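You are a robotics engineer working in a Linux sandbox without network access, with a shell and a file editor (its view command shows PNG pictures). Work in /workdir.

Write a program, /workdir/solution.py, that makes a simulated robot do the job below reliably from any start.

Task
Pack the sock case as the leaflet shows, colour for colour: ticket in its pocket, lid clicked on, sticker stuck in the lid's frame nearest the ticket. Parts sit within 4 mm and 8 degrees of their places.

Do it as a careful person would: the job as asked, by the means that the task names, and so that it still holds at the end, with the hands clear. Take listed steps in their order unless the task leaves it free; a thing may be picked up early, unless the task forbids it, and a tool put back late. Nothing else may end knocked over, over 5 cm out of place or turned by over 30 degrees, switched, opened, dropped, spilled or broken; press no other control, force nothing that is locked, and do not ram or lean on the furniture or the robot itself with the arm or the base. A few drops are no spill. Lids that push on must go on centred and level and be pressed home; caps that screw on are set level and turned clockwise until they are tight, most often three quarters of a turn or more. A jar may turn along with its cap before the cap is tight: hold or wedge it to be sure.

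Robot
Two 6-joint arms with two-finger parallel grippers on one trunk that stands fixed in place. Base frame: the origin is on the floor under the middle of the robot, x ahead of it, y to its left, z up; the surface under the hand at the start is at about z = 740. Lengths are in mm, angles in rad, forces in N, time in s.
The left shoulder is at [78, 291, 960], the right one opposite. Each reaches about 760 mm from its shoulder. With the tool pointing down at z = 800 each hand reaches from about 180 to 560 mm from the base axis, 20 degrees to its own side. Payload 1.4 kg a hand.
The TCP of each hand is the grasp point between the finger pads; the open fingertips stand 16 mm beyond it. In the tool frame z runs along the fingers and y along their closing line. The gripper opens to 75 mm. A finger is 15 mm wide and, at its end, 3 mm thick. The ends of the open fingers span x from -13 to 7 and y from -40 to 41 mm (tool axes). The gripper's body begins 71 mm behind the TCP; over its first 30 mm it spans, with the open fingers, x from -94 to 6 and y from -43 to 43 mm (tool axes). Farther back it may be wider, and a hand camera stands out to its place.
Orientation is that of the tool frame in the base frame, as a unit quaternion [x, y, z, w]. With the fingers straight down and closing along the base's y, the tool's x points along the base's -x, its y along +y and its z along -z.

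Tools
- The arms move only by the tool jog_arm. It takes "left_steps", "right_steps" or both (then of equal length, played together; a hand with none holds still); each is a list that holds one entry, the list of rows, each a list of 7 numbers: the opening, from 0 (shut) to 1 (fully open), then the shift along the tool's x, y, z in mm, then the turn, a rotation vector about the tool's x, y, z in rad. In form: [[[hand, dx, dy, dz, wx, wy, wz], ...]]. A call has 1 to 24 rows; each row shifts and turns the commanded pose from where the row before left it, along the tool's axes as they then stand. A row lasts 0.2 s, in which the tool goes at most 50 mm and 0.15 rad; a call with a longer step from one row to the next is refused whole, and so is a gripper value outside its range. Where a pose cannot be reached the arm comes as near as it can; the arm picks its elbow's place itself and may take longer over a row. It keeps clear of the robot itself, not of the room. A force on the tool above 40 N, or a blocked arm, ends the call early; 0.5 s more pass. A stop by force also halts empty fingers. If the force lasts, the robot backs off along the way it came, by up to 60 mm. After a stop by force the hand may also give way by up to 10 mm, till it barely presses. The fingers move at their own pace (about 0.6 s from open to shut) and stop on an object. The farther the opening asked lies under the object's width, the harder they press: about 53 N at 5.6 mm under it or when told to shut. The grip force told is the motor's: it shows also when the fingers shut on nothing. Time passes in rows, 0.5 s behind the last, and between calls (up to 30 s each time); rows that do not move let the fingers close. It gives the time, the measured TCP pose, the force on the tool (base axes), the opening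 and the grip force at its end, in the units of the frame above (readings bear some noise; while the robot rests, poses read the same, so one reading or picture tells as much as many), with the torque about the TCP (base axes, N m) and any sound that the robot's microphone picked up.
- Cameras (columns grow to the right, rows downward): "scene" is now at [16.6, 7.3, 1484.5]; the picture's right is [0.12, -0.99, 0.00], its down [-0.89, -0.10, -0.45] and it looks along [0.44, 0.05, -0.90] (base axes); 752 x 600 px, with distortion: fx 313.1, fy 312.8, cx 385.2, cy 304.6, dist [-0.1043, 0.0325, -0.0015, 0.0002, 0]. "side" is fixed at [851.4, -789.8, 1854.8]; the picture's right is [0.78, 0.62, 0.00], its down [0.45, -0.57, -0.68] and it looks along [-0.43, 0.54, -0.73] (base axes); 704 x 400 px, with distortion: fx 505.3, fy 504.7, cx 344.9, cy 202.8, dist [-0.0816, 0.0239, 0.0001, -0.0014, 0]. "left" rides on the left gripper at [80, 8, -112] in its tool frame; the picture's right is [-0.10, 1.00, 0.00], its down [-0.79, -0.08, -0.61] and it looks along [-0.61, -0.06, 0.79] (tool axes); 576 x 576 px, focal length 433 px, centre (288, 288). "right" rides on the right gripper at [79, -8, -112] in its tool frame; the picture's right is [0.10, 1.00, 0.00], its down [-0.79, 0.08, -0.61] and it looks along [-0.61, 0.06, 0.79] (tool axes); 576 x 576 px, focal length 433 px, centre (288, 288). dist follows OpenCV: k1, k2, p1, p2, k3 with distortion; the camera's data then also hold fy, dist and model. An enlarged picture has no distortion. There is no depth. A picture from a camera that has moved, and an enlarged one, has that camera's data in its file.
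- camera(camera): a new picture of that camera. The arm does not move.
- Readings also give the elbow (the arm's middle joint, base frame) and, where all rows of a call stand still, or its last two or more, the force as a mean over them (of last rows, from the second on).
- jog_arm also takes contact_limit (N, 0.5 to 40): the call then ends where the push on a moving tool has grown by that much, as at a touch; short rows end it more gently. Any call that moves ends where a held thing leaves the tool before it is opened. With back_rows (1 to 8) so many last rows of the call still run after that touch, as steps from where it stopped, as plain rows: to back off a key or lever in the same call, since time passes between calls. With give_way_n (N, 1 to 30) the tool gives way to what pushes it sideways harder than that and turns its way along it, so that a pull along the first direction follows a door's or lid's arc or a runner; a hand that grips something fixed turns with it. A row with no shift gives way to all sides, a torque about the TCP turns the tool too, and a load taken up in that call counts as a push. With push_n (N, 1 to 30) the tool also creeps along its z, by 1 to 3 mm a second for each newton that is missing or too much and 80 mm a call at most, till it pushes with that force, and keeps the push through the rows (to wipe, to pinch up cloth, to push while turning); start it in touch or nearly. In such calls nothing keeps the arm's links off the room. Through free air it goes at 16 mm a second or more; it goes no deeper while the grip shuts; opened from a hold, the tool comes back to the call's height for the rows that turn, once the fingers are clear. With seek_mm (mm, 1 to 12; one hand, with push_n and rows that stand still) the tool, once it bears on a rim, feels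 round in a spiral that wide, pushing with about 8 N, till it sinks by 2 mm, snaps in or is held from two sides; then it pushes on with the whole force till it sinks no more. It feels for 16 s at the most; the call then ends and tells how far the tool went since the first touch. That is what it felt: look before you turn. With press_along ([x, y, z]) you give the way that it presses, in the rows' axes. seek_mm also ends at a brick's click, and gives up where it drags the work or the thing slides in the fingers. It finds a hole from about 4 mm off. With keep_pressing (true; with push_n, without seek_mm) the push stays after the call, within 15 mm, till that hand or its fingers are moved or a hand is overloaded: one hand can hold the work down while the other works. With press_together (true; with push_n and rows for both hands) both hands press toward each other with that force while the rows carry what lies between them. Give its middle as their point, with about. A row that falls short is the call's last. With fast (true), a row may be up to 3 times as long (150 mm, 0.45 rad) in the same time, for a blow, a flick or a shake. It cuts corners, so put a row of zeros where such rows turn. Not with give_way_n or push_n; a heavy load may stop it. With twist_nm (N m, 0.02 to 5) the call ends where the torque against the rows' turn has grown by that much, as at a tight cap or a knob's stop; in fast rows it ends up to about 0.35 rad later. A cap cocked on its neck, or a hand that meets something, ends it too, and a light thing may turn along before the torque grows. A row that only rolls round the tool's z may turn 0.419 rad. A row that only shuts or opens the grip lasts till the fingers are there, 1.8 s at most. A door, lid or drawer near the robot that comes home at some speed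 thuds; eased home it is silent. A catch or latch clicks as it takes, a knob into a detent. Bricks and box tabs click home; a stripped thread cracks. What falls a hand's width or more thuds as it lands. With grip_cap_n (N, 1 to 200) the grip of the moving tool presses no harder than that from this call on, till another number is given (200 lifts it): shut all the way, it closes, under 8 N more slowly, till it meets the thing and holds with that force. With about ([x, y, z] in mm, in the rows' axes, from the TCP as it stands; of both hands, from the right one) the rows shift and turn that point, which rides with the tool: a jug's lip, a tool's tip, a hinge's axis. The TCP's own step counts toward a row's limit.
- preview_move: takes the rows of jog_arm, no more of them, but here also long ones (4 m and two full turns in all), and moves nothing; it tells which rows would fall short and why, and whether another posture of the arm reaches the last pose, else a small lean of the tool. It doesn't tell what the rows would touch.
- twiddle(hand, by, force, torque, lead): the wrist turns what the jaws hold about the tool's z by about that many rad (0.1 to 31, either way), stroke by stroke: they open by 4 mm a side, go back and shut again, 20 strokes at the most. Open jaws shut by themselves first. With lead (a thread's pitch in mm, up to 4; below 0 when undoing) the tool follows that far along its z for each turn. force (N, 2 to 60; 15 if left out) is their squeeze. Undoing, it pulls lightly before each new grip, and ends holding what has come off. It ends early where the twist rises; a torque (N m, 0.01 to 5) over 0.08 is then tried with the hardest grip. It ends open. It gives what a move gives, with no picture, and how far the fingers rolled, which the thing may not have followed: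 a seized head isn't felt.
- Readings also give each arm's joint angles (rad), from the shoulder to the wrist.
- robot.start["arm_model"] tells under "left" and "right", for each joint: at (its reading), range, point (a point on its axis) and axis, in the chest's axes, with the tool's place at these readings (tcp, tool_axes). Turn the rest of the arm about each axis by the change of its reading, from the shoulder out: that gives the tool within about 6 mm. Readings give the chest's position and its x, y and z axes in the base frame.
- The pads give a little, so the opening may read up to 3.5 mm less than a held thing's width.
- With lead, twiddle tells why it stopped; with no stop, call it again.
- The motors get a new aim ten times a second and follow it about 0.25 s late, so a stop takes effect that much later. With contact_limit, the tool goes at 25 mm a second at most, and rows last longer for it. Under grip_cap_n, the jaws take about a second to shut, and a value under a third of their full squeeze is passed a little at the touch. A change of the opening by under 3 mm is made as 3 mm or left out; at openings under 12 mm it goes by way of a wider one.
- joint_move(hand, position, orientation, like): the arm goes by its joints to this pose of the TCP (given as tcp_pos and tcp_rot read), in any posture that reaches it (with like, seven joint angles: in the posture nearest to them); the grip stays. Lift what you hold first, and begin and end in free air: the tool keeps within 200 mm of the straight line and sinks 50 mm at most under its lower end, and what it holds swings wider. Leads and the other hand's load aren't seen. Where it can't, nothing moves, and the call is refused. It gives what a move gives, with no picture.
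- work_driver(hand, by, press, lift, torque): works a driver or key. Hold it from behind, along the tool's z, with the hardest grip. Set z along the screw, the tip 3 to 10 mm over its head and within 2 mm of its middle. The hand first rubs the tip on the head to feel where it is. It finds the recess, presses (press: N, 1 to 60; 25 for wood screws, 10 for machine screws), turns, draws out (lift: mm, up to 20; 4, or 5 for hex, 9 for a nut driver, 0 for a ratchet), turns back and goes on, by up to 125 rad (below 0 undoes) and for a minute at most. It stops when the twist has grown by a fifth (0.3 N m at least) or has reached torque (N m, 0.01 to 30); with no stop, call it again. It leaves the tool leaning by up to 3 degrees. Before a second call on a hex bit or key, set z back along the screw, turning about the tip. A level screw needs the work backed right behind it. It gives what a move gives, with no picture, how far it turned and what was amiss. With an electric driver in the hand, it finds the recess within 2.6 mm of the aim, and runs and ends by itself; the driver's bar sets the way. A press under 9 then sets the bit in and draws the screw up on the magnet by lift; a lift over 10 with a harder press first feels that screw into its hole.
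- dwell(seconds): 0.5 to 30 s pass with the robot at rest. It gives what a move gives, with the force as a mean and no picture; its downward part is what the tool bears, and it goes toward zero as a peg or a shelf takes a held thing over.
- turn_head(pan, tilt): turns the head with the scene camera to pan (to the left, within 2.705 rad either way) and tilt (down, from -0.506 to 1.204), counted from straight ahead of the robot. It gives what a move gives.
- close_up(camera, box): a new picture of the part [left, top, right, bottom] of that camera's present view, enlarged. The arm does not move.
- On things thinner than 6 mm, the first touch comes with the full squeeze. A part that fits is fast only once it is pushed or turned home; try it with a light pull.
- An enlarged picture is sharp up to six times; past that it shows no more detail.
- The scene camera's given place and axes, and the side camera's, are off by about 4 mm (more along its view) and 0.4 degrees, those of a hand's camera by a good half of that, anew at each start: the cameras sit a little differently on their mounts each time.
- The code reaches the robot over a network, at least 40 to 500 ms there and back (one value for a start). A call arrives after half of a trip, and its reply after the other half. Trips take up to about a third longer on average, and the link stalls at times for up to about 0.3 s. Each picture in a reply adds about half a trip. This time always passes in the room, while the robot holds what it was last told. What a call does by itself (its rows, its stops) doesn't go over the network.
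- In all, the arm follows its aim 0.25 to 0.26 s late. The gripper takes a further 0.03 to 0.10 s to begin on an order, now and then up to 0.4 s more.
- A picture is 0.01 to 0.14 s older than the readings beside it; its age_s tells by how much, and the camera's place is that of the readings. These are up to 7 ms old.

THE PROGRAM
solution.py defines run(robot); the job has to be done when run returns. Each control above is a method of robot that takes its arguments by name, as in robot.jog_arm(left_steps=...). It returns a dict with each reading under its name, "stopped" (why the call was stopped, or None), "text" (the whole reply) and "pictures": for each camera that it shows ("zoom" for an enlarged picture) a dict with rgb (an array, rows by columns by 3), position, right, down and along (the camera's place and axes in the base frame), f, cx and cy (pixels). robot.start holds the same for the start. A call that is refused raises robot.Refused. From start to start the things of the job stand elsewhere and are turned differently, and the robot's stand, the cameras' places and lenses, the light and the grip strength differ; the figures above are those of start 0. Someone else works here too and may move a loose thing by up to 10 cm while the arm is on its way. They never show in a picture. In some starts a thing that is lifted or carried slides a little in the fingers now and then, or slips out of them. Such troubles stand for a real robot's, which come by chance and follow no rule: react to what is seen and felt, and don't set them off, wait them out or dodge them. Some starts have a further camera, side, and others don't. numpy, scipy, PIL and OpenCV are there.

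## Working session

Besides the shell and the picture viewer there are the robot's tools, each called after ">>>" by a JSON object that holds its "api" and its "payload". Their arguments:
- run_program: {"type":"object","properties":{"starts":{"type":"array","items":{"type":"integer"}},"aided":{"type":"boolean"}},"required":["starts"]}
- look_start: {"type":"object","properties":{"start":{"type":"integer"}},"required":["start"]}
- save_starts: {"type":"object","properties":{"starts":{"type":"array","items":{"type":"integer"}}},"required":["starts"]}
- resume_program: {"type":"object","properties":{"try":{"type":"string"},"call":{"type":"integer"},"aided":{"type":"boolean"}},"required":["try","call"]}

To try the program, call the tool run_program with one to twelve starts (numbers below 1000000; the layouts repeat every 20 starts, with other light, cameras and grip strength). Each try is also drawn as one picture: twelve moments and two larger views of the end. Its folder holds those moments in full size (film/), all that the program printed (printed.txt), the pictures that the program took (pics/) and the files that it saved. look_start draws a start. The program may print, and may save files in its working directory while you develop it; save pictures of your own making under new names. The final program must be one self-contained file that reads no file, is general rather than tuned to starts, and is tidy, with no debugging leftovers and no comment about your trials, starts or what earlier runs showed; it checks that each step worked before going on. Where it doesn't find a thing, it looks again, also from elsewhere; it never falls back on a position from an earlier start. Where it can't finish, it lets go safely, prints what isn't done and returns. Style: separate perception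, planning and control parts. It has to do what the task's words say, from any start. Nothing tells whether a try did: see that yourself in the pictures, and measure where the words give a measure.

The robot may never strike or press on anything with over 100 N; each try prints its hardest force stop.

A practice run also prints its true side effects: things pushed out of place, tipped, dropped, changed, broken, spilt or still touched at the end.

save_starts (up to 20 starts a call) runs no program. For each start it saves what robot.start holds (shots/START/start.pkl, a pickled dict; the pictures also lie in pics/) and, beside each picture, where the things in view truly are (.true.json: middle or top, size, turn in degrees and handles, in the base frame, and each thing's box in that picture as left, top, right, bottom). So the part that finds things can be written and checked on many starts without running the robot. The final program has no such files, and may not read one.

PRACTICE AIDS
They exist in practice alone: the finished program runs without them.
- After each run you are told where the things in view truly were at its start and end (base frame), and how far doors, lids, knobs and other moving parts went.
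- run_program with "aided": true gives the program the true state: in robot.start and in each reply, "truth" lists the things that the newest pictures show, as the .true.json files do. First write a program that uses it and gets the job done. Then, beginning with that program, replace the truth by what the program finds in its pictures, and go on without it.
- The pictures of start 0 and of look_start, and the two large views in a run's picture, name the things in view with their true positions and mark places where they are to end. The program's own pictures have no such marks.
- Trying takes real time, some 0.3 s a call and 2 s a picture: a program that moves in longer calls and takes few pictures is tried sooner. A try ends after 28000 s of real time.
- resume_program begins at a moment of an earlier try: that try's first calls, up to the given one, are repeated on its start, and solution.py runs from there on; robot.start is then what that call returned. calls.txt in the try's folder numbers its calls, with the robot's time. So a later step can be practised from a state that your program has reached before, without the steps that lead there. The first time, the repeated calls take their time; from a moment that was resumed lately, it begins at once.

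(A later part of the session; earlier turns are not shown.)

```bash
cd /workdir && cat src/j_bench.py src/k_job.py
```

```text
# =============================================================================================
# The job
# =============================================================================================

TRAVEL_HEIGHT = 900.0


def dump(name, view, *pairs):  #D
    im = view.rgb.copy()  #D
    for shape, T in pairs:  #D
        P, uv, n = project_edges(view, shape.seen_from(view, T), T); ok = view.shows(uv)  #D
        off = edge_offsets(view.feature(shape.feature), uv, n, 3, shape.contrast)  #D
        for u, o, s in zip(uv, off, ok):  #D
            if np.abs(u).max() < 3000: cv2.circle(im, (int((u[0]-.5)*16), int((u[1]-.5)*16)), 12, (0,0,255) if not s else (0,255,0) if abs(o) < 1 else (255,0,0), -1, cv2.LINE_AA, 4)  #D
    dump.n = getattr(dump, "n", 0) + 1  #D
    cv2.imwrite("d%03d_%s.png" % (dump.n, name), im[..., ::-1])  #D
    import pickle; maps, view._maps = view._maps, {}  #D
    pickle.dump((view.__dict__, [T for _, T in pairs]), open("d%03d_%s.pkl" % (dump.n, name), "wb")); view._maps = maps  #D
def xyt(T): return np.round(np.r_[T[:3, 3], rotvec(T[:3, :3]) / DEG], 1)  #D
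def tr(label, load, case):  #D
    things = Arm.truth["things"] if isinstance(Arm.truth, dict) else Arm.truth  #D
    mine = inverse(case @ load.place) @ load.pose; R = load.place[:3, :3]; out = ""  #D
    if things:  #D
        divs = [t for t in things if "divider" in t["name"] and t["centre"][1] > case[1, 3] - 100]  #D
        if len(divs) == 5: tr.case = np.r_[np.mean([t["centre"][:2] for t in divs], 0), MAT]  #D
        t = min(things, key=lambda t: np.linalg.norm(np.array(t["centre"]) - load.pose[:3, 3]))  #D
        if hasattr(tr, "case"): out = (np.array(t["centre"]) - tr.case - load.place[:3, 3] - R @ mine[:3, 3], t["tilt"])  #D
    print("   TR", label, np.round(R @ mine[:3, 3], 1), np.round(R @ rotvec(mine[:3, :3]) / DEG, 1), "truth-belief", out)  #D
def tc(label, T, arm=None, case=None):  #D
    if arm is not None and Arm.truth is not None: arm.robot.camera(camera="scene") if 0 else arm.jog([[arm.opening, 0, 0, 0, 0, 0, 0]])  #D
    things = Arm.truth["things"] if isinstance(Arm.truth, dict) else Arm.truth  #D
    things = [t for t in things or [] if "roll" not in t["name"]]  #D
    if not things: return  #D
    c = apply(T, (0, 0, 21)); t = min(things, key=lambda t: np.linalg.norm(np.array(t["centre"]) - c))  #D
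    if "ticket" in t["name"]: c = apply(T, (0, 0, 33))  #D
    print("   TC", label, "belief", np.round(c, 1), "truth-belief", np.round(np.array(t["centre"]) - c, 1), "tilt", round(np.arccos(min(T[2, 2], 1)) / DEG, 1), t.get("tilt"), "yaw", round(heading(T) / DEG, 1), t.get("turn", t.get("yaw")), "" if case is None else xyt(case))  #D
np.set_printoptions(suppress=True, precision=2, linewidth=170)  #D


class Bench:
    """The robot, what it knows of the things before it, and the looks that keep that true."""

    def __init__(self, robot):
        self.robot = robot
        self.left, self.right = self.arms = [Arm(robot, side) for side in ("left", "right")]
        self.scene = SceneCamera(robot)
        self.case = self.leaflet = self.rack = self.lid = self.block = self.shown = None
        self.racked = LONG_DIVIDERS + SHORT_DIVIDERS
        self.loose, self.packed, self.vacated = [], [], []
        self.mat = None
        self.ticket_in = False
        self.strictness = 1.0

    def park(self, arm):
        side = np.sign(arm.kinematics.base[1])
        place = shift(270, side * 490, 980) @ tool(side * 45 * DEG)
        if np.abs(difference(arm.pose, place)[:3]).max() > 40:
            arm.travel(place, TRAVEL_HEIGHT + 40 * arm.holds())
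            arm.restate(arm.kinematics.solve(arm.command))

    def stand_back(self):
        for arm in self.arms:
            try:
                self.park(arm)
            except Trouble:
                arm.come_free()
                self.park(arm)

    def open_hands(self):
        for arm in self.arms:
            if arm.holds():
                arm.grip(arm.gap + 14)

    def obstacles(self, handled=None):
        """What the hands keep clear of; the fingers may go to the handled roll."""
        things = [Obstacle(self.case, CASE_FLANGE, CASE_RIM, hollow=True),
                  Obstacle(self.leaflet, (100, 280), 350)]
        things += [roll_obstacle(self.case @ cell) for cell in self.packed]
        things += [roll_obstacle(roll.T, roll is handled) for roll in self.loose]
        if self.rack is not None:
            things.append(Obstacle(self.rack, (RACK_HALF[0], 114), 46, hollow=True))
        if self.lid is not None:
            things += [Obstacle(self.lid, LID_HALF, LID_TOP, hollow=True),
                       Obstacle(self.lid, HANDLE_HALF, LID_TOP + HANDLE_HEIGHT, hollow=True)]
        if self.block is not None:
            things.append(Obstacle(self.block @ shift(-4, 14), (34, 59), BLOCK_TOP, hollow=True))
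        if self.ticket_in:
            things.append(Obstacle(self.case @ POCKET, (1, TICKET.length / 2), TICKET.height))
        return things

    def hand_views(self, target, distance=330.0):
        """Each hand that is free and can look at a place, with its picture of it."""
        for arm in self.arms:
            toward = np.arctan2(*(target - arm.kinematics.base)[1::-1])
            T = plan_view(arm, target, toward, distance, [] if self.case is None else self.obstacles())
            if T is not None and not arm.holds():
                arm.travel(T, TRAVEL_HEIGHT)
                view = arm.look()
                self.park(arm)
                yield arm, view

    def find(self, what, shape, last, region, half, shares, mark=None, doubt=spread(4, 4, yaw=3)):
        """Finds a thing where it was last seen, else by its mark round the region, also by hand.

        shares are the parts of its edges that make a find sure, and that are enough at a pinch.
        """
        def inspect(view, T):
            fit = locate(view, shape, T, doubt, draws=2500, keep=6)
            print("  find", what, xyt(fit.T), round(fit.share, 2))  #D
            dump(what, view, (shape, fit.T))  #D
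            return fit, view

        def finds():
            if last is not None:
                yield inspect(self.scene.look(last, np.add(half, 25)), last)
            wide, root = self.scene.look(region, np.add(half, (200, 260))), spread(75, 90, yaw=11)
            for _, view in itertools.chain([(None, wide)], self.hand_views(region[:3, 3])):
                for x in search(view, mark or shape, region, root, draws=40000, first=9, keep=3):
                    T = displaced(region, root @ x)
                    yield inspect(self.scene.look(T, np.add(half, 25)), T)
                    if view is not wide:
                        yield inspect(view, T)
                if best[0].share >= shares[1]:
                    return

        best, region = None, region if last is None else last
        for find in finds():
            if best is None or find[0].share > best[0].share:
                best = find
            if best[0].share >= shares[0]:
                break
        if best[0].share < shares[1]:
            raise Trouble(f"the {what} isn't found")
        self.shown = best[1]
        return best[0].T

    def find_case(self):
        """Finds the case; the first time, it also tells the scene camera's error."""
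        first = self.case is None
        doubt = spread(4, 4, 6, 0.5, 0.5, 3) if first else spread(4, 4, yaw=3)
        seen = self.find("case", CASE, self.case, level(480, 0, MAT), (112, 125), (0.72, 0.45), doubt=doubt)
        if first:
            seen, self.scene.correction = corrected_eye(self.shown, seen)
            self.shown.T = self.scene.correction @ self.shown.T
            self.leaflet = seen @ shift(130, -200, TABLE - MAT) @ turn(Y * 25 * DEG) @ shift(100)
            self.mat, self.scene.white = seen, case_white(self.shown, seen)
        self.case = seen

    def find_rack(self):
        self.rack = self.find("rack", rack_shape(self.racked), self.rack, self.case @ shift(-150, -280),
                              (80, 115), (0.66, 0.4), doubt=spread(14, 6, yaw=3))

    def find_lid(self):
        self.lid = self.find("lid", LID, self.lid, self.case @ shift(0, -280), LID_HALF, (0.85, 0.6), HANDLE)

    def find_block(self):
        self.block = self.find("sticker's block", BLOCK, self.block, self.case @ shift(-150), (45, 75),
                               (0.68, 0.35))

    def roll_views(self):
        """Pictures of where the rolls wait, from the head and then from the hands."""
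        yield self.scene.look(self.mat @ shift(-50, 230), (280, 330))
        for _, view in self.hand_views(apply(self.mat, (-20, 260, 40)), 400.0):
            yield view

    def find_rolls(self, wanted=None):
        """Finds the rolls that stand outside the cells; for a wanted colour it looks farther."""
        self.loose = []
        tops = self.mat @ shift(-50, 200, ROLL_HALF + GROOVE_TOP)
        for view in self.roll_views():
            spirals = [(*spiral, sense) for sense in (1, -1)
                       for spiral in find_spirals(view, tops, (330, 420), sense)]
            for strength, top, sense in sorted(spirals, key=lambda spiral: -spiral[0]):
                known = [roll.T for roll in self.loose] + [self.case @ cell for cell in self.packed]
                roll = Roll(roll_colour(view, top), top @ shift(z=-GROOVE_TOP), sense)
                if all(np.linalg.norm((T - top)[:2, 3]) > 30 for T in known) and stands(view, roll, strength):
                    self.loose.append(roll)
            print("  rolls", [(r.colour[:3], *np.round(r.T[:2, 3]).astype(int).tolist()) + ("down",) * (r.sense < 0) for r in self.loose])  #D
            if wanted is None or self.standing(wanted):
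                return

    def standing(self, colour):
        return [roll for roll in self.loose if roll.colour == colour]

    def ground(self, point):
        """The height of what a loose roll rests on: the dividers, the mat or the table beyond it."""
        if (np.abs(apply(inverse(self.case), point)[:2]) < CASE_INNER).all():
            return MAT + CASE_FLOOR + LONG_DIVIDERS[0].height
        return MAT if apply(inverse(self.mat), point)[0] < MAT_EDGE else TABLE

    def find_lying_roll(self, colour, laid=None):
        """The pose of a roll that lies on its side; laid is how it was last put down."""
        for view in self.roll_views():
            for roll in self.loose:
                view.cover(roll_outline(roll.T), 2)
            found = find_lying(view, self.mat @ shift(-50, 200, 20), (330, 420), colour, self.ground)
            fit, T = max(found, key=lambda roll: roll[0], default=(0, None))
            print("  lying", fit, T is not None and xyt(T)[:3])  #D
            if fit > 0.72 * self.strictness ** 0.5:
                near = self.scene.look(pose(p=T[:3, 3] - 30 * Z), (70, 70))
                T = refine_lying(near, T, 4)[1]
                print("  top", top_evidence(near, T), top_evidence(view, T)); dump("lying", near)  #D
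                evidence = top_evidence(near, T) + top_evidence(view, T)
                if laid is not None:
                    evidence += 0.2 * laid[:3, 2] @ T[:3, 2]
                return T if evidence > 0 else T @ turn(X * np.pi)
        raise Trouble(f"no {colour} roll is found")

    def free_spots(self):
        """The clearest places on that part of the mat where rolls stand or have stood."""
        stood = np.array(self.vacated + [roll.T[:2, 3] for roll in self.loose])
        ground = cv2.convexHull(stood.astype(np.float32))
        spots = lattice(*(np.arange(low, high, 8.0) for low, high in zip(stood.min(0), stood.max(0))), (MAT + 20,))
        spots = spots[[cv2.pointPolygonTest(ground, tuple(spot[:2]), False) >= 0 for spot in spots]]
        clear = np.min([thing.distance(spots) for thing in self.obstacles()], 0)
        order = np.argsort(np.linalg.norm(spots[:, :2] - stood.mean(0), axis=1) / 10 - np.minimum(clear, 90))
        return distinct(spots[order][clear[order] > 40, :2], np.eye(2), 45, 8)

    def sight(self, arm, view, shape, T, root, what, least, **options):
        """Finds a thing in a hand's picture, near where it is expected; root is that pose's doubt."""
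        fit = locate(view, shape, T, combined(arm.doubt(T[:3, 3]), root), **options)
        print("   sight", what, round(fit.share, 2), fit.count, xyt(inverse(T) @ fit.T))  #D
        dump(what, view, (shape, fit.T))  #D
        if fit.share < least * self.strictness:
            raise Trouble(f"the {arm.side} hand's camera doesn't show the {what} where it should be")
        return fit

    def sight_case(self, arm, view, covered=(), least=0.5, doubt=1.0):
        """The case's pose as a hand's camera shows it, but for the bodies that cover it."""
        for points in list(covered) + [roll_outline(self.case @ cell) for cell in self.packed] + [
                roll_outline(roll.T) for roll in self.loose]:
            view.cover(points)
        root = doubt * spread(1, 1, yaw=0.5)
        return self.sight(arm, view, CASE, self.case, root, "case", least, draws=2500).T

    def sight_rack(self, arm, view):
        """The rack's pose as a hand's camera shows it; its long edges would hide a shift along them."""
        shape = rack_shape(self.racked)
        fit = self.sight(arm, view, shape, self.rack, spread(2, 2, yaw=1), "rack", 0.35)
        other = locate(view, shape, fit.T, spread(1, 40, 1, yaw=2, axes=fit.T))
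        if other.score > fit.score + 20 and np.linalg.norm((other.T - fit.T)[:3, 3]) > 10:
            raise Trouble("the rack has been moved")
        return fit.T

    def sight_roll(self, arm, view, roll):
        """A standing roll's pose as a hand's camera shows it: by its spiral, and then by its outline."""
        top, root = roll.T @ shift(z=GROOVE_TOP), spread(2, 2, 1, yaw=4)
        tops = find_spirals(view, top, (10, 10), roll.sense, 0.45)
        if not tops:
            return self.sight(arm, view, roll_shape(view, roll.T, roll.sense), roll.T, root,
                              f"{roll.colour} roll", 0.45).T
        T, root = sighted(view, roll.T, combined(arm.doubt(top[:3, 3]), root), top[:3, 3], tops[0][1][:3, 3])
        fit = locate(view, roll_shape(view, T, roll.sense), T, root, draws=1500, first=8)
        print("   sight", roll.colour, "roll", round(fit.share, 2), round(tops[0][0], 2), (T - roll.T)[:3, 3], (fit.T - roll.T)[:3, 3])  #D
        dump(roll.colour + " roll", view, (roll_shape(view, T, roll.sense), fit.T))  #D
        return fit.T if fit.share > 0.4 else T

    def sight_lid(self, arm, least=0.55):
        return self.sight(arm, arm.look(), LID, self.lid, spread(2, 2, 1, yaw=0.5), "lid", least).T

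    def calibrate(self, arm):
        """Learns the arm's errors from views of the case, and its camera's from its fingers."""
        centre = apply(self.case, (0, 0, 30))
        toward = np.arctan2(*(centre - arm.kinematics.base)[1::-1])
        square = heading(self.case)
        across = square - np.sign(arm.kinematics.base[1]) * np.pi / 2
        sights = []
        for yaw, distance in ((toward, 330), (square, 280), (across, 300), (toward, 240)):
            T = plan_view(arm, centre, yaw, distance, self.obstacles())
            if T is None:
                continue
            arm.travel(T, TRAVEL_HEIGHT)
            view = arm.look()
            fit = locate(view, CASE, self.case, arm.doubt(self.case[:3, 3]),
                         draws=4000 if sights else 20000, first=14 if sights else 25, keep=6)
            print("  cal", xyt(T)[:3], round(fit.share, 2), fit.count, np.round(difference(self.case, fit.T) * [1, 1, 1, 57, 57, 57], 1))  #D
            dump("cal", view, (CASE, fit.T))  #D
            if fit.share < 0.5:
                continue
            eye, arm.white = self.case @ inverse(fit.T) @ view.T, case_white(view, fit.T)
            B = carry(arm.pose[:3, 3] - fit.T[:3, 3])
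            sights.append((arm.q, eye, 4 * B @ fit.cov @ B.T, view))
            arm.calibration.learn(arm.q, eye @ inverse(arm.mount), sights[-1][2])
        if len(sights) < 2:
            raise Trouble(f"the {arm.side} hand's camera doesn't show the case")
        for *_, view in sights:
            view.T, view.mask = arm.given_mount, np.zeros_like(view.mask)
        fingers = refine([sight[3] for sight in sights], finger_shape(arm.gap), np.eye(4),
                         spread(3, 3, 3), reaches=(16, 12, 8, 5, 3, 2, 2))
        print("  fingers", xyt(fingers.T)[:3], round(fingers.share, 2))  #D
        arm.mount = inverse(fingers.T) @ arm.given_mount
        arm.calibration = Calibration(arm.kinematics)
        for q, eye, cov, _ in sights:
            arm.calibration.learn(q, eye @ inverse(arm.mount), cov)
        print("  offsets", arm.calibration.offsets / DEG)  #D




class Load:
    """A thing in a hand: its pose there, its place in the case's frame, and where it was taken."""

    def __init__(self, arm, held, place, widths):
        self.arm, self.held, self.place, self.thinnest = arm, held, place, widths[0]
        self.as_taken, self.source = held, arm.pose
        self.unseen = 0

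    @property
    def pose(self):
        return self.arm.pose @ self.held

    def kept(self):
        """Paper is too thin to be felt; it counts as lost when it has twice not been seen."""
        return self.arm.holds() and self.arm.gap >= self.thinnest and (self.thinnest > 0 or self.unseen < 2)

    def hand(self, T):
        """The hand's pose that brings the thing to T."""
        return T @ inverse(self.held)

    def check(self, view, shape, what, slip, least=0.5):
        """Measures anew where the thing lies in the hand; slip is its doubt in the hand's axes."""
        if not self.kept():
            raise Trouble(f"the {what} has slipped out of the {self.arm.side} hand")
        hand = self.arm.pose
        T = hand @ self.as_taken
        root = carry(T[:3, 3] - hand[:3, 3]) @ spread(*slip, axes=hand)
        fit, slid = (locate(view, shape, T, scale * root, draws=2500, first=10) for scale in (1, 3))
        print("   held", round(fit.share, 2), round(fit.score), xyt(inverse(T) @ fit.T), "|", round(slid.share, 2), round(slid.score), xyt(inverse(T) @ slid.T))  #D
        if slid.score > fit.score + 7:
            fit = slid
        dump("held", view, (shape, fit.T))  #D
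        if fit.share < least:
            self.unseen += 1
            raise Trouble(f"the {what} isn't seen in the {self.arm.side} hand")
        self.held = inverse(hand) @ fit.T

    def put_back(self):
        self.arm.travel(raised(self.source, 45), TRAVEL_HEIGHT + 30)
        self.arm.move(raised(self.source, 2), step=5, free=False)
        self.arm.grip(self.arm.gap + 14)
        self.arm.move(raised(self.source, 45), step=10, free=False)


def feasible(move, what):
    print("  plan", what, move.arm.side, round(move.merit, 2), "pitch", round(np.arccos(-move.pick[2, 2]) / DEG))  #D
    if move.merit <= -0.1:
        raise Trouble(f"no hand can move the {what}")
    return move


def close_on(arm, T, axes, widths, what, force=200.0, within=(0.8, 2, 1.5, 1.5, 0.7, 0.6)):
    """Lowers the open hand to a grasp and shuts it; returns where it stood just before."""
    opened = arm.opening * arm.FULL_GAP
    arm.move(raised(T, 22), step=10)
    arm.settle(raised(T, 22), 2 * np.array(within), axes=axes, tries=4)
    arm.move(T, step=8)
    if (arm.pose - T)[2, 3] < 7:
        arm.settle(T, within, axes=axes, tries=7)
    if np.linalg.norm(difference(arm.pose, T)[:3]) > 5:
        arm.failures.append(T)
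        raise Trouble(f"the fingers don't get round the {what}")
    before = arm.pose
    arm.grip(0, force)
    print("   gap", arm.gap, xyt(inverse(T) @ arm.pose))  #D
    if not widths[0] < arm.gap < widths[1]:
        arm.grip(opened)
        raise Trouble(f"the fingers missed the {what}")
    return before


def pinched(hand, T, grasp):
    """The pose in the hand of a thing at T, which the shutting fingers centre and square up."""
    off = difference(grasp, inverse(T) @ hand)
    return inverse(displaced(grasp, off * (0, 1, 1, 1, 0, 0)))


class Preparation:
    """Finds the things, learns the arms' errors, and slides within reach what lies beyond it."""

    name = "the things found and within reach"

    def __init__(self, bench):
        self.bench, self.calibrated = bench, []
        self.goals = None

    def take(self):
        bench = self.bench
        bench.find_case()
        bench.find_rack()
        bench.find_lid()
        bench.find_block()
        bench.find_rolls()
        for arm in bench.arms:
            if arm not in self.calibrated:
                bench.calibrate(arm)
                self.calibrated.append(arm)
                bench.park(arm)
        if self.goals is None:
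            self.goals = plan_room(bench.arms, bench.case, bench.lid, bench.rack, bench.block,
                                   bench.obstacles())
        while self.goals:
            what, goal = self.goals[0]
            off = {"case": self.slide_case, "lid": self.slide_lid, "rack": self.slide_rack}[what](goal)
            if np.linalg.norm(off[:2, 3]) > 8:
                raise Trouble(f"the {what} hasn't slid all the way")
            self.goals.pop(0)

    def slide(self, move, sight, T, gap, widths, what):
        """Slides a thing at T over the mat."""
        arm = feasible(move, what).arm
        arm.grip(gap)
        arm.travel(raised(move.pick, 45), TRAVEL_HEIGHT)
        seen = sight(arm) @ inverse(T)
        close_on(arm, seen @ move.pick, np.eye(4), widths, what, within=(1.5, 1.5, 1.5, 2, 2, 2))
        try:
            arm.drag(seen @ move.place)
            print("   slid", xyt(inverse(seen @ move.place) @ arm.pose))  #D
            arm.relax()
        finally:
            arm.grip(gap)
        arm.move(raised(arm.pose, 30), step=10, free=False)
        self.bench.park(arm)

    def slide_case(self, goal):
        bench = self.bench
        self.slide(plan_case_slide(bench.arms, bench.case, goal, bench.obstacles()),
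                   lambda arm: bench.sight_case(arm, arm.look()), bench.case, RIM_GAP, (0.5, 6), "case")
        bench.case = goal
        bench.find_case()
        return bench.case - goal

    def slide_lid(self, goal):
        bench = self.bench
        self.slide(plan_lid(bench.arms, bench.lid, [goal], (40, 40), bench.obstacles()),
                   bench.sight_lid, bench.lid, HANDLE_GAP, HANDLE_WIDTHS, "lid")
        bench.lid = goal
        bench.find_lid()
        return bench.lid - goal

    def slide_rack(self, goal):
        bench = self.bench
        self.slide(plan_rack_slide(bench.arms, bench.rack, bench.racked[1], goal, bench.obstacles()),
                   lambda arm: bench.sight_rack(arm, arm.look()), bench.rack, CARD_GAP, DIVIDER_WIDTHS, "rack")
        bench.rack = goal
        bench.find_rack()
        return bench.rack - goal

    def done(self):
        return self.goals == []
```

```bash
cd /workdir && cat src/l_cards.py src/m_rolls.py
```

```text
class CardStep:
    """A card goes from the rack into a narrow place, its near corner first."""

    WIDTHS = DIVIDER_WIDTHS
    seat_doubt, tolerance = (1, 1, 3, 1.5, 0.5, 0.5), 12.0

    def __init__(self, bench, card, places, mouth, play):
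        self.bench, self.card, self.places, self.mouth, self.play = bench, card, places, mouth, play
        self.name = f"the {card.name} in its place"
        self.released = False
        self.amiss = None

    def take(self):
        bench, card = self.bench, self.card
        if self.released and self.done():
            return None
        bench.find_case()
        if self.amiss is None:
            bench.find_rack()
        source = bench.rack @ card.in_rack if self.amiss is None else bench.case @ self.amiss
        move = feasible(plan_card(bench.arms, card, source, [bench.case @ T for T in self.places],
                                  bench.obstacles()), card.name)
        arm, grasp = move.arm, inverse(source) @ move.pick
        arm.grip(CARD_GAP)
        arm.travel(raised(move.pick, 50), TRAVEL_HEIGHT)
        source = self.sight(arm, arm.look())
        tc("source", source)  #D
        hand = close_on(arm, source @ grasp, source, self.WIDTHS, card.name)
        bench.racked = [other for other in bench.racked if other is not card]
        self.released = False
        load = Load(arm, pinched(hand, source, grasp), inverse(bench.case) @ move.place @ inverse(grasp),
                    self.WIDTHS)
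        arm.move(raised(arm.pose, 35), step=8, free=False)
        tc("lifted", load.pose, arm)  #D
        return load

    def sight(self, arm, view):
        """The card's pose, in the rack or where it stands amiss, as a hand's camera shows it."""
        bench, card = self.bench, self.card
        if self.amiss is None:
            shape, T = card.racked, bench.sight_rack(arm, view) @ card.in_rack
        else:
            shape, T = card.top, bench.sight_case(arm, view, least=0.45) @ self.amiss
        root = spread(1, 1, 0.5, 0.3, 0.5, 0.4, T) * (1 if self.amiss is None else 2)
        fit = locate(view, shape, T, root, draws=1500, first=8)
        print("   racked", round(fit.share, 2), fit.count, xyt(inverse(T) @ fit.T))  #D
        dump("racked", view, (shape, fit.T))  #D
        if fit.share < 0.33 * bench.strictness:
            raise Trouble(f"the {card.name} isn't seen where it should stand")
        return fit.T

    def corner(self, load):
        """The card's near lower corner."""
        return shift(y=np.sign(inverse(load.held)[1, 3]) * self.card.length / 2)

    def aim(self, load, case, gap, height, tilt=0.0, side=0.0, swing=0.0):
        """The hand's pose with the card's near lower corner that far from its end of the place.

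        The far end is higher by tilt and to the side by swing.
        """
        corner, length = self.corner(load), self.card.length
        end = np.sign(corner[1, 3])
        return load.hand(case @ load.place @ shift(side, end * (self.play - gap), height) @ corner
                         @ turn(end * np.array([-tilt, 0, swing]) / length) @ inverse(corner))

    def where(self, load, case):
        """The gap and the height of the card's near lower corner."""
        corner = self.corner(load)
        _, along, height = (inverse(case @ load.place @ corner) @ load.pose @ corner)[:3, 3]
        print("   at", np.round([_, self.play - along * np.sign(corner[1, 3]), height], 1), xyt(inverse(case @ load.place) @ load.pose)[3:], load.arm.force)  #D
        return self.play - along * np.sign(corner[1, 3]), height

    def sight_case(self, load, view, doubt=1.0):
        return self.bench.sight_case(load.arm, view, [apply(load.pose, self.card.corners())], doubt=doubt)

    def steady(self, load, case, T, within, tries=8):
        return load.arm.settle(T, within, (load.held @ self.corner(load))[:3, 3], case @ load.place, tries)

    def seat(self, load, case, gap):
        """Pushes the card home and lets go, unless it is held up."""
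        arm = load.arm
        arm.move(self.aim(load, case, gap, -7), step=5, free=False)
        if self.where(load, case)[1] > 10:
            return False
        tc("seated", load.pose, arm)  #D
        arm.relax()
        arm.grip(CARD_GAP)
        self.released = True
        arm.move(raised(arm.pose, 30), step=10, free=False)
        return True

    def done(self):
        """Looks whether the card is down; if it stands amiss, notes how."""
        bench, card = self.bench, self.card
        if not self.released:
            return False
        bench.find_case()
        seat, half = bench.case @ self.places[0], card.length / 2
        tipped = [seat @ shift(y=y) @ turn(-X * np.sign(y) * np.arcsin(self.mouth / card.length)) @ shift(y=-y)
                  for y in (-half, half) if self.mouth < half]
        fits = [locate(bench.shown, card.top, T, spread(*doubt, T), draws=1500, first=8)
                for T, doubt in [(seat, self.seat_doubt)] + [(T, CardStep.seat_doubt) for T in tipped]]
        fit = max(fits, key=lambda fit: fit.score + 12 * (fit is fits[0]))
        off = np.linalg.norm(apply(inverse(seat) @ fit.T, card.corners()) - card.corners(), axis=1).max()
        print("  seated", round(fit.share, 2), xyt(inverse(seat) @ fit.T), round(off, 1), [round(f.score) for f in fits])  #D
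        dump("seated", bench.shown, (card.top, fit.T))  #D
        if fit.share < 0.35 * bench.strictness:
            raise Trouble(f"the {card.name} isn't seen in the case")
        self.amiss = inverse(bench.case) @ fit.T if off > self.tolerance else None
        return self.amiss is None


class DividerStep(CardStep):
    """The near corner goes under the rim and up to the wall; then the far end clears its wall."""

    TILT = 22.0

    def __init__(self, bench, card, place, gate):
        self.between_guides = abs(place[0, 0]) > 0.5
        span = CASE_INNER[1] if self.between_guides else CASE_INNER[0]
        super().__init__(bench, card, either_way(place), CASE_RIM - CASE_FLOOR, span - card.length / 2)
        self.gate = gate
        if self.between_guides:
            self.seat_doubt, self.tolerance = (2.5, 1, 0.3, 0.1, 0.5, 1), 4.2

    def rise(self, load, case):
        """How much higher the far end is than the near one."""
        return -2 * (inverse(case) @ load.pose)[2, :3] @ self.corner(load)[:3, 3]

    def put(self, load):
        bench, arm, mouth = self.bench, load.arm, self.mouth
        arm.travel(self.aim(load, bench.case, 4, mouth + 16, self.TILT), TRAVEL_HEIGHT + 15)
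        view = arm.look()
        load.check(view, self.card.held, self.card.name, (2, 0.5, 1.2, 0.5, 0.9, 0.12), 0.3)
        case = self.sight_case(load, view)
        tc("hover", load.pose, arm, case)  #D

        def aim(*where, **options):
            return self.aim(load, case, *where, **options)

        arm.move(aim(4, mouth + 5, self.TILT), step=5)
        self.steady(load, case, aim(4, mouth + 5, self.TILT), (0.8, 1, 1.5, 0.7, 0.7, 0.3))
        for push, depth in ((3, 8), (6, 5), (8, 10)):
            arm.move(aim(4, mouth - depth, self.TILT), step=4, free=False)
            self.steady(load, case, aim(4, mouth - depth, self.TILT), (1, 2, 8, 1.5, 1.5, 0.4), 3)
            self.where(load, case)  #D
            arm.move(aim(-push, mouth - depth, self.TILT), step=3, free=False)
            self.where(load, case)  #D
            arm.move(aim(0.5 - push, mouth - 9), step=3, free=False)
            height = self.where(load, case)[1]
            if height < mouth - 2 and self.rise(load, case) < 6.5:
                break
            arm.move(aim(0, mouth - 4, self.TILT), step=4, free=False)
        else:
            raise Trouble(f"the {self.card.name} is held up at the rim")
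        case = self.sight_case(load, arm.look(), 2.0)
        gap = min(self.where(load, case)[0], 1.5) + 0.4 * (not self.between_guides)
        for sweep, start in ((1.5, 0), (3.0, 7), (4.5, 0)):
            arm.move(aim(gap, self.gate - start), step=4, free=False)
            if not start:
                self.steady(load, case, aim(gap, self.gate), (0.7, 3, 5, 1, 1, 0.25), 5)
            sides = sweep * np.array([0, 1, -1, 1, -1, 0])
            arm.move(*[aim(gap - 0.7, self.gate - max(4 + 2 * k, start), side=0 if self.between_guides else side,
                           swing=1.5 * side if self.between_guides else 0)
                       for k, side in enumerate(sides)], step=2, free=False)
            if self.where(load, case)[1] < self.gate - 7 and self.seat(load, case, gap):
                return
        raise Trouble(f"the {self.card.name} doesn't go down")


class TicketStep(CardStep):
    """The ticket is measured in the hand over the bare mat, where it shows best."""

    TILT, WIDTHS = 12.0, PAPER_WIDTHS

    def __init__(self, bench):
        super().__init__(bench, TICKET, [POCKET], POCKET_TOP - POCKET[2, 3], SLOT_HALF - TICKET.length / 2)

    def put(self, load):
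        bench, arm, mouth = self.bench, load.arm, self.mouth
        over = self.aim(load, bench.case, 7, mouth + 18, self.TILT)
        beside = bench.case @ shift(-32, 70 * np.sign(arm.kinematics.base[1]), 25) @ inverse(bench.case)
        arm.travel(beside @ over, TRAVEL_HEIGHT + 15)
        load.check(arm.look(), TICKET.held, "ticket", (1.5, 0.4, 1.2, 0.6, 1, 0.5), 0.35)
        tc("beside", load.pose, arm)  #D
        arm.move(raised(over, 25), over, step=10)
        case = self.sight_case(load, arm.look())
        tc("hover", load.pose, arm, case)  #D

        def aim(*where, **options):
            return self.aim(load, case, *where, **options)

        for sweep in (1.0, 2.2, 3.5):
            arm.move(aim(7, mouth + 5, self.TILT), step=4, free=False)
            self.steady(load, case, aim(7, mouth + 5, self.TILT), (0.5, 1.5, 1.5, 1, 1, 0.6))
            arm.move(*[aim(7, mouth + 1 - 1.7 * k, self.TILT, side=sweep * side)
                       for k, side in enumerate((0, 1, -1, 1, -1, 0))], step=2, free=False)
            self.where(load, case)  #D
            arm.move(aim(-2.5, mouth - 8, self.TILT), aim(-2, mouth - 9), aim(-1, mouth - 15), step=3, free=False)
            gap, height = self.where(load, case)
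            if height < mouth - 7 and self.seat(load, case, gap + 0.5):
                bench.ticket_in = True
                return
        raise Trouble("the ticket doesn't go into its pocket")


def take_roll(bench, rolls, targets):
    """Takes that of some standing rolls which goes best to a target; returns the load and its sense."""
    move, roll = max(((plan_roll(bench.arms, roll.T[:3, 3], targets, bench.obstacles(roll)), roll)
                      for roll in rolls), key=lambda choice: choice[0].score)
    what = f"{roll.colour} roll"
    arm, grasp = feasible(move, what).arm, inverse(roll.T) @ move.pick
    arm.grip(ROLL_GAPS[0])
    arm.travel(raised(move.pick, 50), TRAVEL_HEIGHT)
    seen = bench.sight_roll(arm, arm.look(), roll)
    aim = pose(p=(seen - roll.T)[:3, 3]) @ move.pick
    hand = close_on(arm, aim, aim, ROLL_WIDTHS, what, ROLL_GRIP, (2, 1.5, 2, 1.2, 1.2, 5))
    held = inverse(hand) @ pose(roll.T[:3, :3], seen[:3, 3])
    held[1, 3] = 0
    bench.loose.remove(roll)
    bench.vacated.append(roll.T[:2, 3])
    return Load(arm, held, inverse(bench.case) @ move.place @ inverse(grasp), ROLL_WIDTHS), roll.sense


class RollsStep:
    """The rolls go into their cells row by row; those that get nudged are centred again."""

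    name = "the rolls in the middle of their cells"

    def __init__(self, bench, cells):
        self.bench, self.drift = bench, np.zeros(3)
        self.cells = [CellStep(bench, colour, cell, self.drift) for colour, cell in cells]
        self.open = list(self.cells)

    def take(self):
        bench = self.bench
        bench.find_rolls()
        while self.open:
            keep(bench, self, 18 - len(self.open))  #D
            cell = min(self.open, key=lambda cell: (-cell.cell[0, 3], not cell.ready()))
            print("==", 18 - len(self.open), cell.name, max(a.time for a in bench.arms))  #D
            self.open.remove(cell)
            if not cell.ready():
                bench.find_rolls(cell.colour)
            if cell.ready() or perform(bench, RightingStep(bench, cell.colour)):
                perform(bench, cell)

    def done(self):
        print("== 18 recheck")  #D
        self.open = [cell for cell in self.cells if not cell.done()]
        return not self.open


class CellStep:
    """A roll of one colour goes into the middle of its cell; drift is how far rolls tend to land off."""

    def __init__(self, bench, colour, cell, drift):
        self.bench, self.colour, self.cell, self.drift = bench, colour, cell, drift
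        self.what, self.name = f"{colour} roll", f"a {colour} roll in its cell"
        self.released = self.off = None
        self.sense, self.fresh, self.tolerance = 1, False, 2.3

    def ready(self):
        return bool(self.released or self.bench.standing(self.colour))

    def take(self):
        if self.released and self.off is None and self.done():
            return None
        return self.centre() if self.released else self.fetch()

    def fetch(self):
        bench = self.bench
        bench.find_case()
        bench.find_rolls(self.colour)
        if not self.ready():
            raise Trouble(f"no standing {self.what} is found")
        load, self.sense = take_roll(bench, bench.standing(self.colour),
                                     [apply(bench.case, self.cell[:3, 3] - self.drift)])
        return load

    def put(self, load):
        bench, arm = self.bench, load.arm
        arm.travel(load.hand(raised(bench.case @ load.place, 76)), TRAVEL_HEIGHT)
        view = arm.look()
        load.check(view, roll_shape(view, load.pose, self.sense), self.what, (2.5, 0.5, 2.5, 0.5, 1, 2),
                   0.25 * bench.strictness)
        case = bench.sight_case(arm, view, [roll_outline(load.pose)])
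        seat = load.hand(case @ load.place)
        arm.move(raised(seat, 49), step=8)
        arm.settle(raised(seat, 49), (1.2, 1.2, 2, 1.5, 1.5, 8), load.held[:3, 3])
        arm.move(raised(seat, 10), step=8, free=False)
        if (arm.pose - seat)[2, 3] > 25:
            raise Trouble(f"the {self.what} doesn't go into its cell")
        bench.packed.append(self.cell)
        self.fresh = True
        self.set_down(arm, load.held[:3, 3], seat)

    def set_down(self, arm, middle, seat, *way):
        """Lets the roll go just over its seat; middle is its point in the hand."""
        try:
            if way:
                arm.move(*way, step=2, free=False)
            arm.settle(raised(seat, 3.5), (0.8, 0.8, 1.5, 1.5, 1.5, 8), middle, tries=6)
        finally:
            self.released = arm, middle, inverse(self.bench.case) @ raised(arm.pose, (seat - arm.pose)[2, 3])
            arm.grip(ROLL_GAPS[1])
        arm.move(raised(arm.pose, 35), step=10, free=False)

    def centre(self):
        """Takes the roll again much as it was let go, and shifts it by what it lies off."""
        (arm, middle, hand), case = self.released, self.bench.case
        off, self.off = self.off, None
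        arm.grip(ROLL_GAPS[1])
        arm.travel(raised(case @ hand, 35), TRAVEL_HEIGHT)
        grasp = raised(case @ hand, 5)
        close_on(arm, grasp, grasp, ROLL_WIDTHS, self.what, ROLL_GRIP, (1, 1, 2, 1.2, 1.2, 3))
        seat = pose(p=-case[:3, :3] @ off) @ arm.pose
        self.set_down(arm, middle, seat, raised(seat, 5))
        self.released = arm, middle, shift(z=-5) @ self.released[2]

    def views(self):
        """Pictures of the case, each with the case's pose in it: the head's, then the hands'."""
        bench = self.bench
        bench.find_case()
        yield bench.shown, bench.case
        for arm, view in bench.hand_views(apply(bench.case @ self.cell, Z * ROLL_HALF), 260.0):
            mask = view.mask.copy()
            case, view.mask = bench.sight_case(arm, view, least=0.4), mask
            yield view, case

    def done(self):
        """Looks at the cell; notes by how much its roll lies off, or that it is empty."""
        if self.released is None:
            return False
        for view, case in self.views():
            top = case @ self.cell @ shift(z=GROOVE_TOP)
            tops = find_spirals(view, top, (8, 8), self.sense)
            print("  cell", [(round(float(a), 2), xyt(inverse(top) @ T)[:2], roll_colour(view, T) if view.white is not None else "") for a, T in tops], self.drift)  #D
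            if tops:
                break
        else:
            self.bench.packed = [cell for cell in self.bench.packed if cell is not self.cell]
            self.released = None
            return False
        off = (inverse(top) @ tops[0][1])[:3, 3]
        self.drift += 0.25 * off * self.fresh
        self.fresh = False
        if np.linalg.norm(off) > self.tolerance:
            self.off = off
            self.tolerance = min(self.tolerance + 0.2, 3.3)
            return False
        self.tolerance = max(self.tolerance, 2.9)
        return True


class RightingStep:
    """A roll that lies on its side is stood up on the mat; one that is in the way is set aside first."""

    def __init__(self, bench, colour):
        self.bench, self.colour = bench, colour
        self.what, self.name = f"lying {colour} roll", f"a {colour} roll stood up"
        self.laid = None

    def take(self):
        bench = self.bench
        if self.done():
            return None
        source = bench.find_lying_roll(self.colour, self.laid)
        spots = bench.free_spots()
        if not len(spots):
            raise Trouble(f"there is no room for the {self.what}")
        arm = min(bench.arms, key=lambda arm: np.linalg.norm(arm.kinematics.base - source[:3, 3])
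                  + np.linalg.norm(arm.kinematics.base[:2] - spots[0]))
        move, target = plan_righting(arm, source, spots, bench.obstacles())
        behind = source[:3, 3] + 120 * arm.inward(source)
        in_way = [roll for roll in bench.loose if np.linalg.norm(roll.T[:3, 3] - behind) < 100]
        if move.merit < 0 and in_way:
            spot = max(spots, key=lambda spot: np.linalg.norm(spot - behind[:2]))
            return take_roll(bench, in_way, [(*spot, MAT + ROLL_HALF)])[0]
        feasible(move, self.what)
        arm.grip(arm.FULL_GAP)
        arm.travel(raised(move.pick, 55), TRAVEL_HEIGHT)
        view = arm.look()
        fit, seen = refine_lying(view, source, 18)
        print("   sight", fit, xyt(inverse(source) @ seen), "to", xyt(target)); dump("lying", view)  #D
        if fit < 0.6 * bench.strictness:
            raise Trouble(f"the {arm.side} hand's camera doesn't show the {self.what} where it should be")
        aim = pose(p=(seen - source)[:3, 3]) @ move.pick
        hand = close_on(arm, aim, aim, ROLL_WIDTHS, self.what, ROLL_GRIP, (2.5, 2.5, 2.5, 2.5, 2.5, 2.5))
        held = inverse(hand) @ aim @ inverse(move.place) @ target
        held[1, 3] = 0
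        return Load(arm, held, inverse(bench.case) @ target, ROLL_WIDTHS)

    def put(self, load):
        arm, hand = load.arm, load.hand(self.bench.case @ load.place)
        arm.travel(raised(hand, 40), TRAVEL_HEIGHT + 20)
        arm.move(raised(hand, -3), step=4, free=False)
        print("   down", xyt(inverse(self.bench.case @ load.place) @ load.pose), arm.force)  #D
        arm.look()  #D
        arm.relax()
        arm.grip(arm.FULL_GAP)
        self.laid = load.pose
        arm.move(raised(arm.pose, 55), step=8, free=False)

    def done(self):
        self.bench.find_rolls()
        return bool(self.bench.standing(self.colour))
```

```bash
cd /workdir && cat src/n_lid.py src/o_run.py; cat dev/tail.py
```

```text
class LidStep:
    """The lid goes over the nearest corner of the case first, then down level, and is pressed home."""

    name = "the lid clicked on"

    def __init__(self, bench):
        self.bench, self.clicked = bench, False

    def take(self):
        bench = self.bench
        bench.find_case()
        bench.find_lid()
        move = feasible(plan_lid(bench.arms, bench.lid, either_way(bench.case @ shift(z=LID_SEAT)),
                                 LID_LIFTS, bench.obstacles()), "lid")
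        arm, grasp = move.arm, inverse(bench.lid) @ move.pick
        arm.grip(HANDLE_GAP)
        arm.travel(raised(move.pick, 55), TRAVEL_HEIGHT)
        lid = bench.sight_lid(arm)
        hand = close_on(arm, lid @ grasp, lid, HANDLE_WIDTHS, "lid's handle", within=(1, 2, 1.2, 0.8, 0.8, 0.8))
        return Load(arm, pinched(hand, lid, grasp), inverse(bench.case) @ move.place @ inverse(grasp),
                    HANDLE_WIDTHS)

    def put(self, load):
        bench, arm = self.bench, load.arm
        signs = np.sign(apply(inverse(bench.case), arm.kinematics.base)) * (1, 1, 0)
        corner = pose(p=signs * (*CASE_OUTER, 0) + Z * LID_SEAT)

        def aim(case, out, height, rise):
            """The lid's leading corner that far out and over the rim, its neighbours higher by rise."""
            tilt = rise / 2 * np.array([-signs[1] / CASE_OUTER[1], signs[0] / CASE_OUTER[0], 0])
            return load.hand(case @ pose(p=out * signs + Z * (CASE_RIM - LID_SEAT + height)) @ corner
                             @ turn(tilt) @ inverse(corner) @ load.place)

        over = aim(bench.case, 0, 32, 0)
        arm.carry(over, over[2, 3] + 8)
        view = arm.look()
        load.check(view, LID, "lid", (2, 0.5, 1.5, 0.6, 1.5, 0.6))
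        case = bench.sight_case(arm, view, least=0.2)
        centre = load.held[:3, 3]
        clicks = arm.clicks
        arm.move(aim(case, 4.5, 4, 11), step=5)
        arm.settle(aim(case, 4.5, 4, 11), (0.8, 0.8, 1.2, 0.4, 0.4, 0.25), centre, case)
        arm.move(aim(case, 4.5, -7, 11), step=3, free=False)
        arm.settle(aim(case, 4.5, -7, 11), (1.2, 1.2, 1.2, 0.5, 0.5, 0.3), centre, case, 3)
        arm.move(aim(case, -5, -7, 11), step=2.5, free=False)
        print("   in", xyt(inverse(case @ load.place) @ load.pose), arm.force)  #D
        bench.scene.look(bench.case, (135, 150), 100)  #D
        arm.move(aim(case, -5, -8, 0), aim(case, -4, -13, 0), step=2.5, free=False)
        for wiggle in (0, 1, 1.8):
            arm.move(*[aim(case, -3, -15, 0) @ load.held @ level(*wiggle * np.array(way)) @ inverse(load.held)
                       for way in ((3, 0, 0, DEG), (0, 3, 0, -DEG), (-3, 0, 0, DEG), (0, -3, 0, -DEG)) if wiggle],
                     aim(case, -1.5, -14, 0), step=2, free=False)
            print("   down", xyt(inverse(case @ load.place) @ load.pose), arm.force)  #D
            if apply(inverse(case @ load.place) @ load.pose, lattice((-90, 90), (-120, 120), (0,)))[:, 2].max() < 10:
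                break
        else:
            raise Trouble("the lid rests on the case's rim")
        try:
            arm.press(35 if arm.clicks == clicks else 12, centre)
            self.clicked = arm.clicks > clicks
            print("   snap", self.clicked, xyt(inverse(case @ load.place) @ load.pose), arm.force)  #D
        finally:
            arm.grip(HANDLE_GAP)
        bench.lid = bench.case @ load.place
        arm.look()  #D
        arm.move(raised(arm.pose, 35), step=10, free=False)

    def done(self):
        bench = self.bench
        bench.find_case()
        bench.find_lid()
        print("  lid", xyt(inverse(bench.case) @ bench.lid))  #D
        return self.clicked and np.linalg.norm((bench.lid - bench.case)[:2, 3]) < 8


class StickerStep:
    """The sticker is peeled off its block by its free end, laid far end first, and pressed."""

    name = "the sticker stuck in its frame"
    PEEL_TILT, LAY_TILT, FREE = 60 * DEG, 30 * DEG, 55.0

    def __init__(self, bench):
        self.bench = bench
        self.laid = self.pressed = False

    def frame(self, lid):
        """The lid's frame that is nearest the ticket, in the case's sense."""
        back = np.sign(lid[:3, 0] @ self.bench.case[:3, 0])
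        return lid @ turn(Z * np.pi * (back < 0)) @ shift(-FRAME_X, 0, LID_TOP)

    def take(self):
        bench, arm = self.bench, self.bench.left
        if self.laid:
            if not self.pressed:
                self.press()
            return None
        bench.find_lid()
        bench.find_block()
        source = locate(bench.shown, STICKER, bench.block @ STICKER_ON_BLOCK, spread(4, 4, yaw=3)).T
        print("  sticker", xyt(inverse(bench.block) @ source))  #D

        def hand(y, z, gap):
            return scooping(source, self.PEEL_TILT, y, z, gap)

        arm.grip(STICKER_GAP)
        arm.travel(hand(48, 22, STICKER_GAP), TRAVEL_HEIGHT + 30)
        source = bench.sight(arm, arm.look(), STICKER, source, spread(2, 2, 1, yaw=1), "sticker", 0.5).T
        arm.move(hand(44, 8, STICKER_GAP), hand(31, -14, STICKER_GAP), step=5)
        arm.settle(hand(28, -14, STICKER_GAP), (1.2, 1.2, 1.5, 1.5, 1.5, 1.5))
        arm.move(hand(22, 0, 30), step=4, gap=30, free=False, grip_cap_n=20)
        arm.move(hand(15, 7, 0), step=4, gap=0, free=False)
        arm.grip(0, 20)
        print("   gap", arm.gap, xyt(inverse(hand(15, 7, 0)) @ arm.pose))  #D
        arm.move(hand(4, 25, 0), hand(-6, 44, 0), hand(0, 75, 0), step=4, free=False)
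        return Load(arm, inverse(scooping(np.eye(4), 0, self.FREE - STICKER_HALF[1], 0, 0)), None, PAPER_WIDTHS)

    def aim(self, load, frame, height, free=None):
        """The hand with the sticker tipped up about its far end, or with only a free length off the lid."""
        far, lying = shift(y=-STICKER_HALF[1]), 0 if free is None else self.FREE - free
        return load.hand(frame @ shift(0, lying, height) @ far @ turn(X * self.LAY_TILT)
                         @ shift(y=-lying) @ inverse(far))

    def error(self, load, frame, shape, T):
        """How the sticker, expected at T, lies off in the frame's plane, as the head's camera shows it.

        frame and T are poses by the hand's reckoning.
        """
        bench = self.bench
        shown = self.frame(bench.lid)
        view, true = bench.scene.look(shown @ shift(z=-10), (60, 80), 60), shown @ inverse(frame)
        cover_gripper(view, true @ load.arm.pose, 0)
        fit = locate(view, shape, true @ T, spread(3, 3, yaw=2.5, axes=shown), draws=2000)
        print("   sticker off", round(fit.share, 2), fit.count, xyt(inverse(shown) @ fit.T @ inverse(true @ T) @ shown), xyt(inverse(frame) @ T))  #D
        dump("stheld", view, (shape, fit.T))  #D
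        if fit.share < 0.4 * bench.strictness:
            load.unseen += 1
            raise Trouble("the sticker isn't seen in the hand")
        return inverse(shown) @ fit.T @ inverse(true @ T) @ shown

    def put(self, load):
        bench, arm = self.bench, load.arm
        arm.travel(self.aim(load, self.frame(bench.lid), 25), TRAVEL_HEIGHT)
        frame = target = self.frame(bench.sight_lid(arm, 0.4))
        tip = apply(load.held, (0, -STICKER_HALF[1], 0))
        arm.move(self.aim(load, frame, 6), step=4)
        target = frame @ inverse(self.error(load, frame, STICKER, load.pose)) @ shift(y=2.5)
        for attempt in range(4):
            arm.settle(self.aim(load, target, 6), (0.7, 0.7, 1.2, 1, 1, 0.7), tip, tries=6)
            arm.move(self.aim(load, target, -1), self.aim(load, target, 0, 20), step=2.5, free=False)
            print("   lying", xyt(inverse(target) @ arm.pose @ inverse(self.aim(load, target, 0, 20)) @ target))  #D
            off = self.error(load, frame, STICKER_END, frame)
            if attempt == 3 or np.linalg.norm(off[:2, 3]) < 1.8 and abs(heading(off)) < 3.5 * DEG:
                break
            arm.move(self.aim(load, target, 0), self.aim(load, target, 14), step=3, free=False)
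            target = target @ inverse(off)
            arm.move(self.aim(load, target, 6), step=3, free=False)
        arm.grip(14)
        self.laid = True
        arm.move(frame @ shift(0, 25, 4) @ inverse(frame) @ arm.pose, step=3, free=False)
        arm.move(raised(arm.pose, 50), free=False)
        bench.stand_back(); self.done()  #D
        self.press()

    def press(self):
        """Presses the sticker down with the shut fingertips, from its far end to its near one."""
        bench = self.bench
        bench.stand_back()
        frame = self.frame(bench.lid)
        spots = apply(frame, [(9 * (-1) ** k, y, 0) for k, y in enumerate(np.linspace(-30, 30, 9))])
        move = feasible(plan_press(bench.arms, spots[0], spots[-1], bench.obstacles()), "fingertips onto the sticker")
        arm = move.arm
        arm.grip(0)
        arm.travel(raised(move.pick, 40), TRAVEL_HEIGHT)
        seen = bench.sight_lid(arm, 0.3) @ inverse(bench.lid)
        for spot in spots:
            hand = seen @ pose(p=spot - spots[0]) @ move.pick
            arm.move(raised(hand, 9), step=8, free=False)
            arm.move(raised(hand, -13), step=4, free=False)
            print("   pressed", xyt(inverse(hand) @ arm.pose)[:3], arm.force)  #D
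            arm.move(raised(hand, 12), step=8, free=False)
        arm.move(raised(arm.pose, 30), free=False)
        self.pressed = True
        arm.grip(CARD_GAP)

    def done(self):
        bench = self.bench
        bench.find_lid()
        frame = self.frame(bench.lid)
        fit = locate(bench.shown, STICKER, frame, spread(4, 4, yaw=4))
        off = inverse(frame) @ fit.T
        print("  sticker", round(fit.share, 2), xyt(off))  #D
        dump("stuck", bench.shown, (STICKER, fit.T))  #D
        return (self.pressed and fit.share > 0.4 and np.linalg.norm(off[:2, 3]) < 4
                and abs(heading(off)) < 8 * DEG)
def leaflet_steps(bench):
    """The steps in the leaflet's order; its rows of rolls run from the back, each from the left."""
    rows = (("teal", "white", "white", "teal"), ("red", "yellow", "red", "yellow"),
            ("black", "black", "blue", "blue"))
    steps = [Preparation(bench)]
    steps += [DividerStep(bench, card, level(x, 0, CASE_FLOOR), 38)
              for card, x in zip(LONG_DIVIDERS, (29, -29))]
    steps += [DividerStep(bench, card, level(0, y, CASE_FLOOR, np.pi / 2), 27)
              for card, y in zip(SHORT_DIVIDERS, (58, 0, -58))]
    cells = [(colour, shift(x, y, CASE_FLOOR + ROLL_HALF))
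             for x, row in zip((58, 0, -58), rows) for y, colour in zip((87, 29, -29, -87), row)]
    return steps + [RollsStep(bench, cells), TicketStep(bench), LidStep(bench), StickerStep(bench)]


def perform(bench, step, attempts=10):
    """Takes, puts and looks till the step is seen to be done; after trouble it looks afresh."""
    load, troubles = None, 0
    for _ in range(attempts):
        bench.strictness = 1.0 if troubles < 2 else 0.65
        try:
            if load is not None and load.kept():
                bench.stand_back()
                bench.find_case()
            else:
                bench.open_hands()
                bench.stand_back()
                load = step.take()
            if load is not None:
                step.put(load)
            bench.stand_back()
            if step.done():
                return True
        except (Trouble, bench.robot.Refused) as trouble:
            print(f"Working on {step.name}: {trouble}")
            troubles += 1
    try:
        if load is not None and load.kept():
            load.put_back()
        bench.stand_back()
    except (Trouble, bench.robot.Refused) as trouble:
        print(f"Clearing the hands: {trouble}")
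    return False


def run(robot):
    bench = Bench(robot)
    steps = leaflet_steps(bench)
    import pickle; pickle.dump(robot.start, open("start.pkl", "wb"))  #D
    for index, step in enumerate(steps):
        label = index + 12 * (index > 6)  #D
        if ONLY and label not in ONLY: continue  #D
        print("==", label, step.name, max(a.time for a in bench.arms))  #D
        keep(bench, steps[6], label)  #D
        if not perform(bench, step, 4 if isinstance(step, RollsStep) else 10):
            print("Not done:", "; ".join(step.name for step in steps[index:]))
            return
    print("The case is packed.")


ONLY = None  #D
def keep(bench, rolls, index):  #D
    import pickle  #D
    skip = ("robot", "kinematics", "calibration", "trail")  #D
    arms = [({k: v for k, v in a.__dict__.items() if k not in skip}, {k: v for k, v in a.calibration.__dict__.items() if k not in skip}, a.trail.__dict__) for a in bench.arms]  #D
    state = {k: v for k, v in bench.__dict__.items() if k not in ("robot", "left", "right", "arms", "scene", "racked", "loose", "shown")}  #D
    state["rolls"] = [(s.released and (s.released[0].side, *s.released[1:]), s.sense, s.tolerance) for s in rolls.cells]  #D
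    state["drift"], state["white"] = rolls.drift, bench.scene.white  #D
    pickle.dump((arms, state, bench.scene.correction, [c.slot for c in bench.racked], max(a.time for a in bench.arms)), open("state%02d.pkl" % index, "wb"))  #D

_run, _print, _notes = run, print, []
def print(*a, **k):
    s = " ".join(map(str, a)); _print(s, flush=True)
    if s.startswith(("Working", "Not", "NOT")): _notes.append(s.replace("Working on ", "")[:110])
def run(robot):
    try: _run(robot)
    finally: _print(" " * 2600 + "\n".join(_notes[:12]))
```

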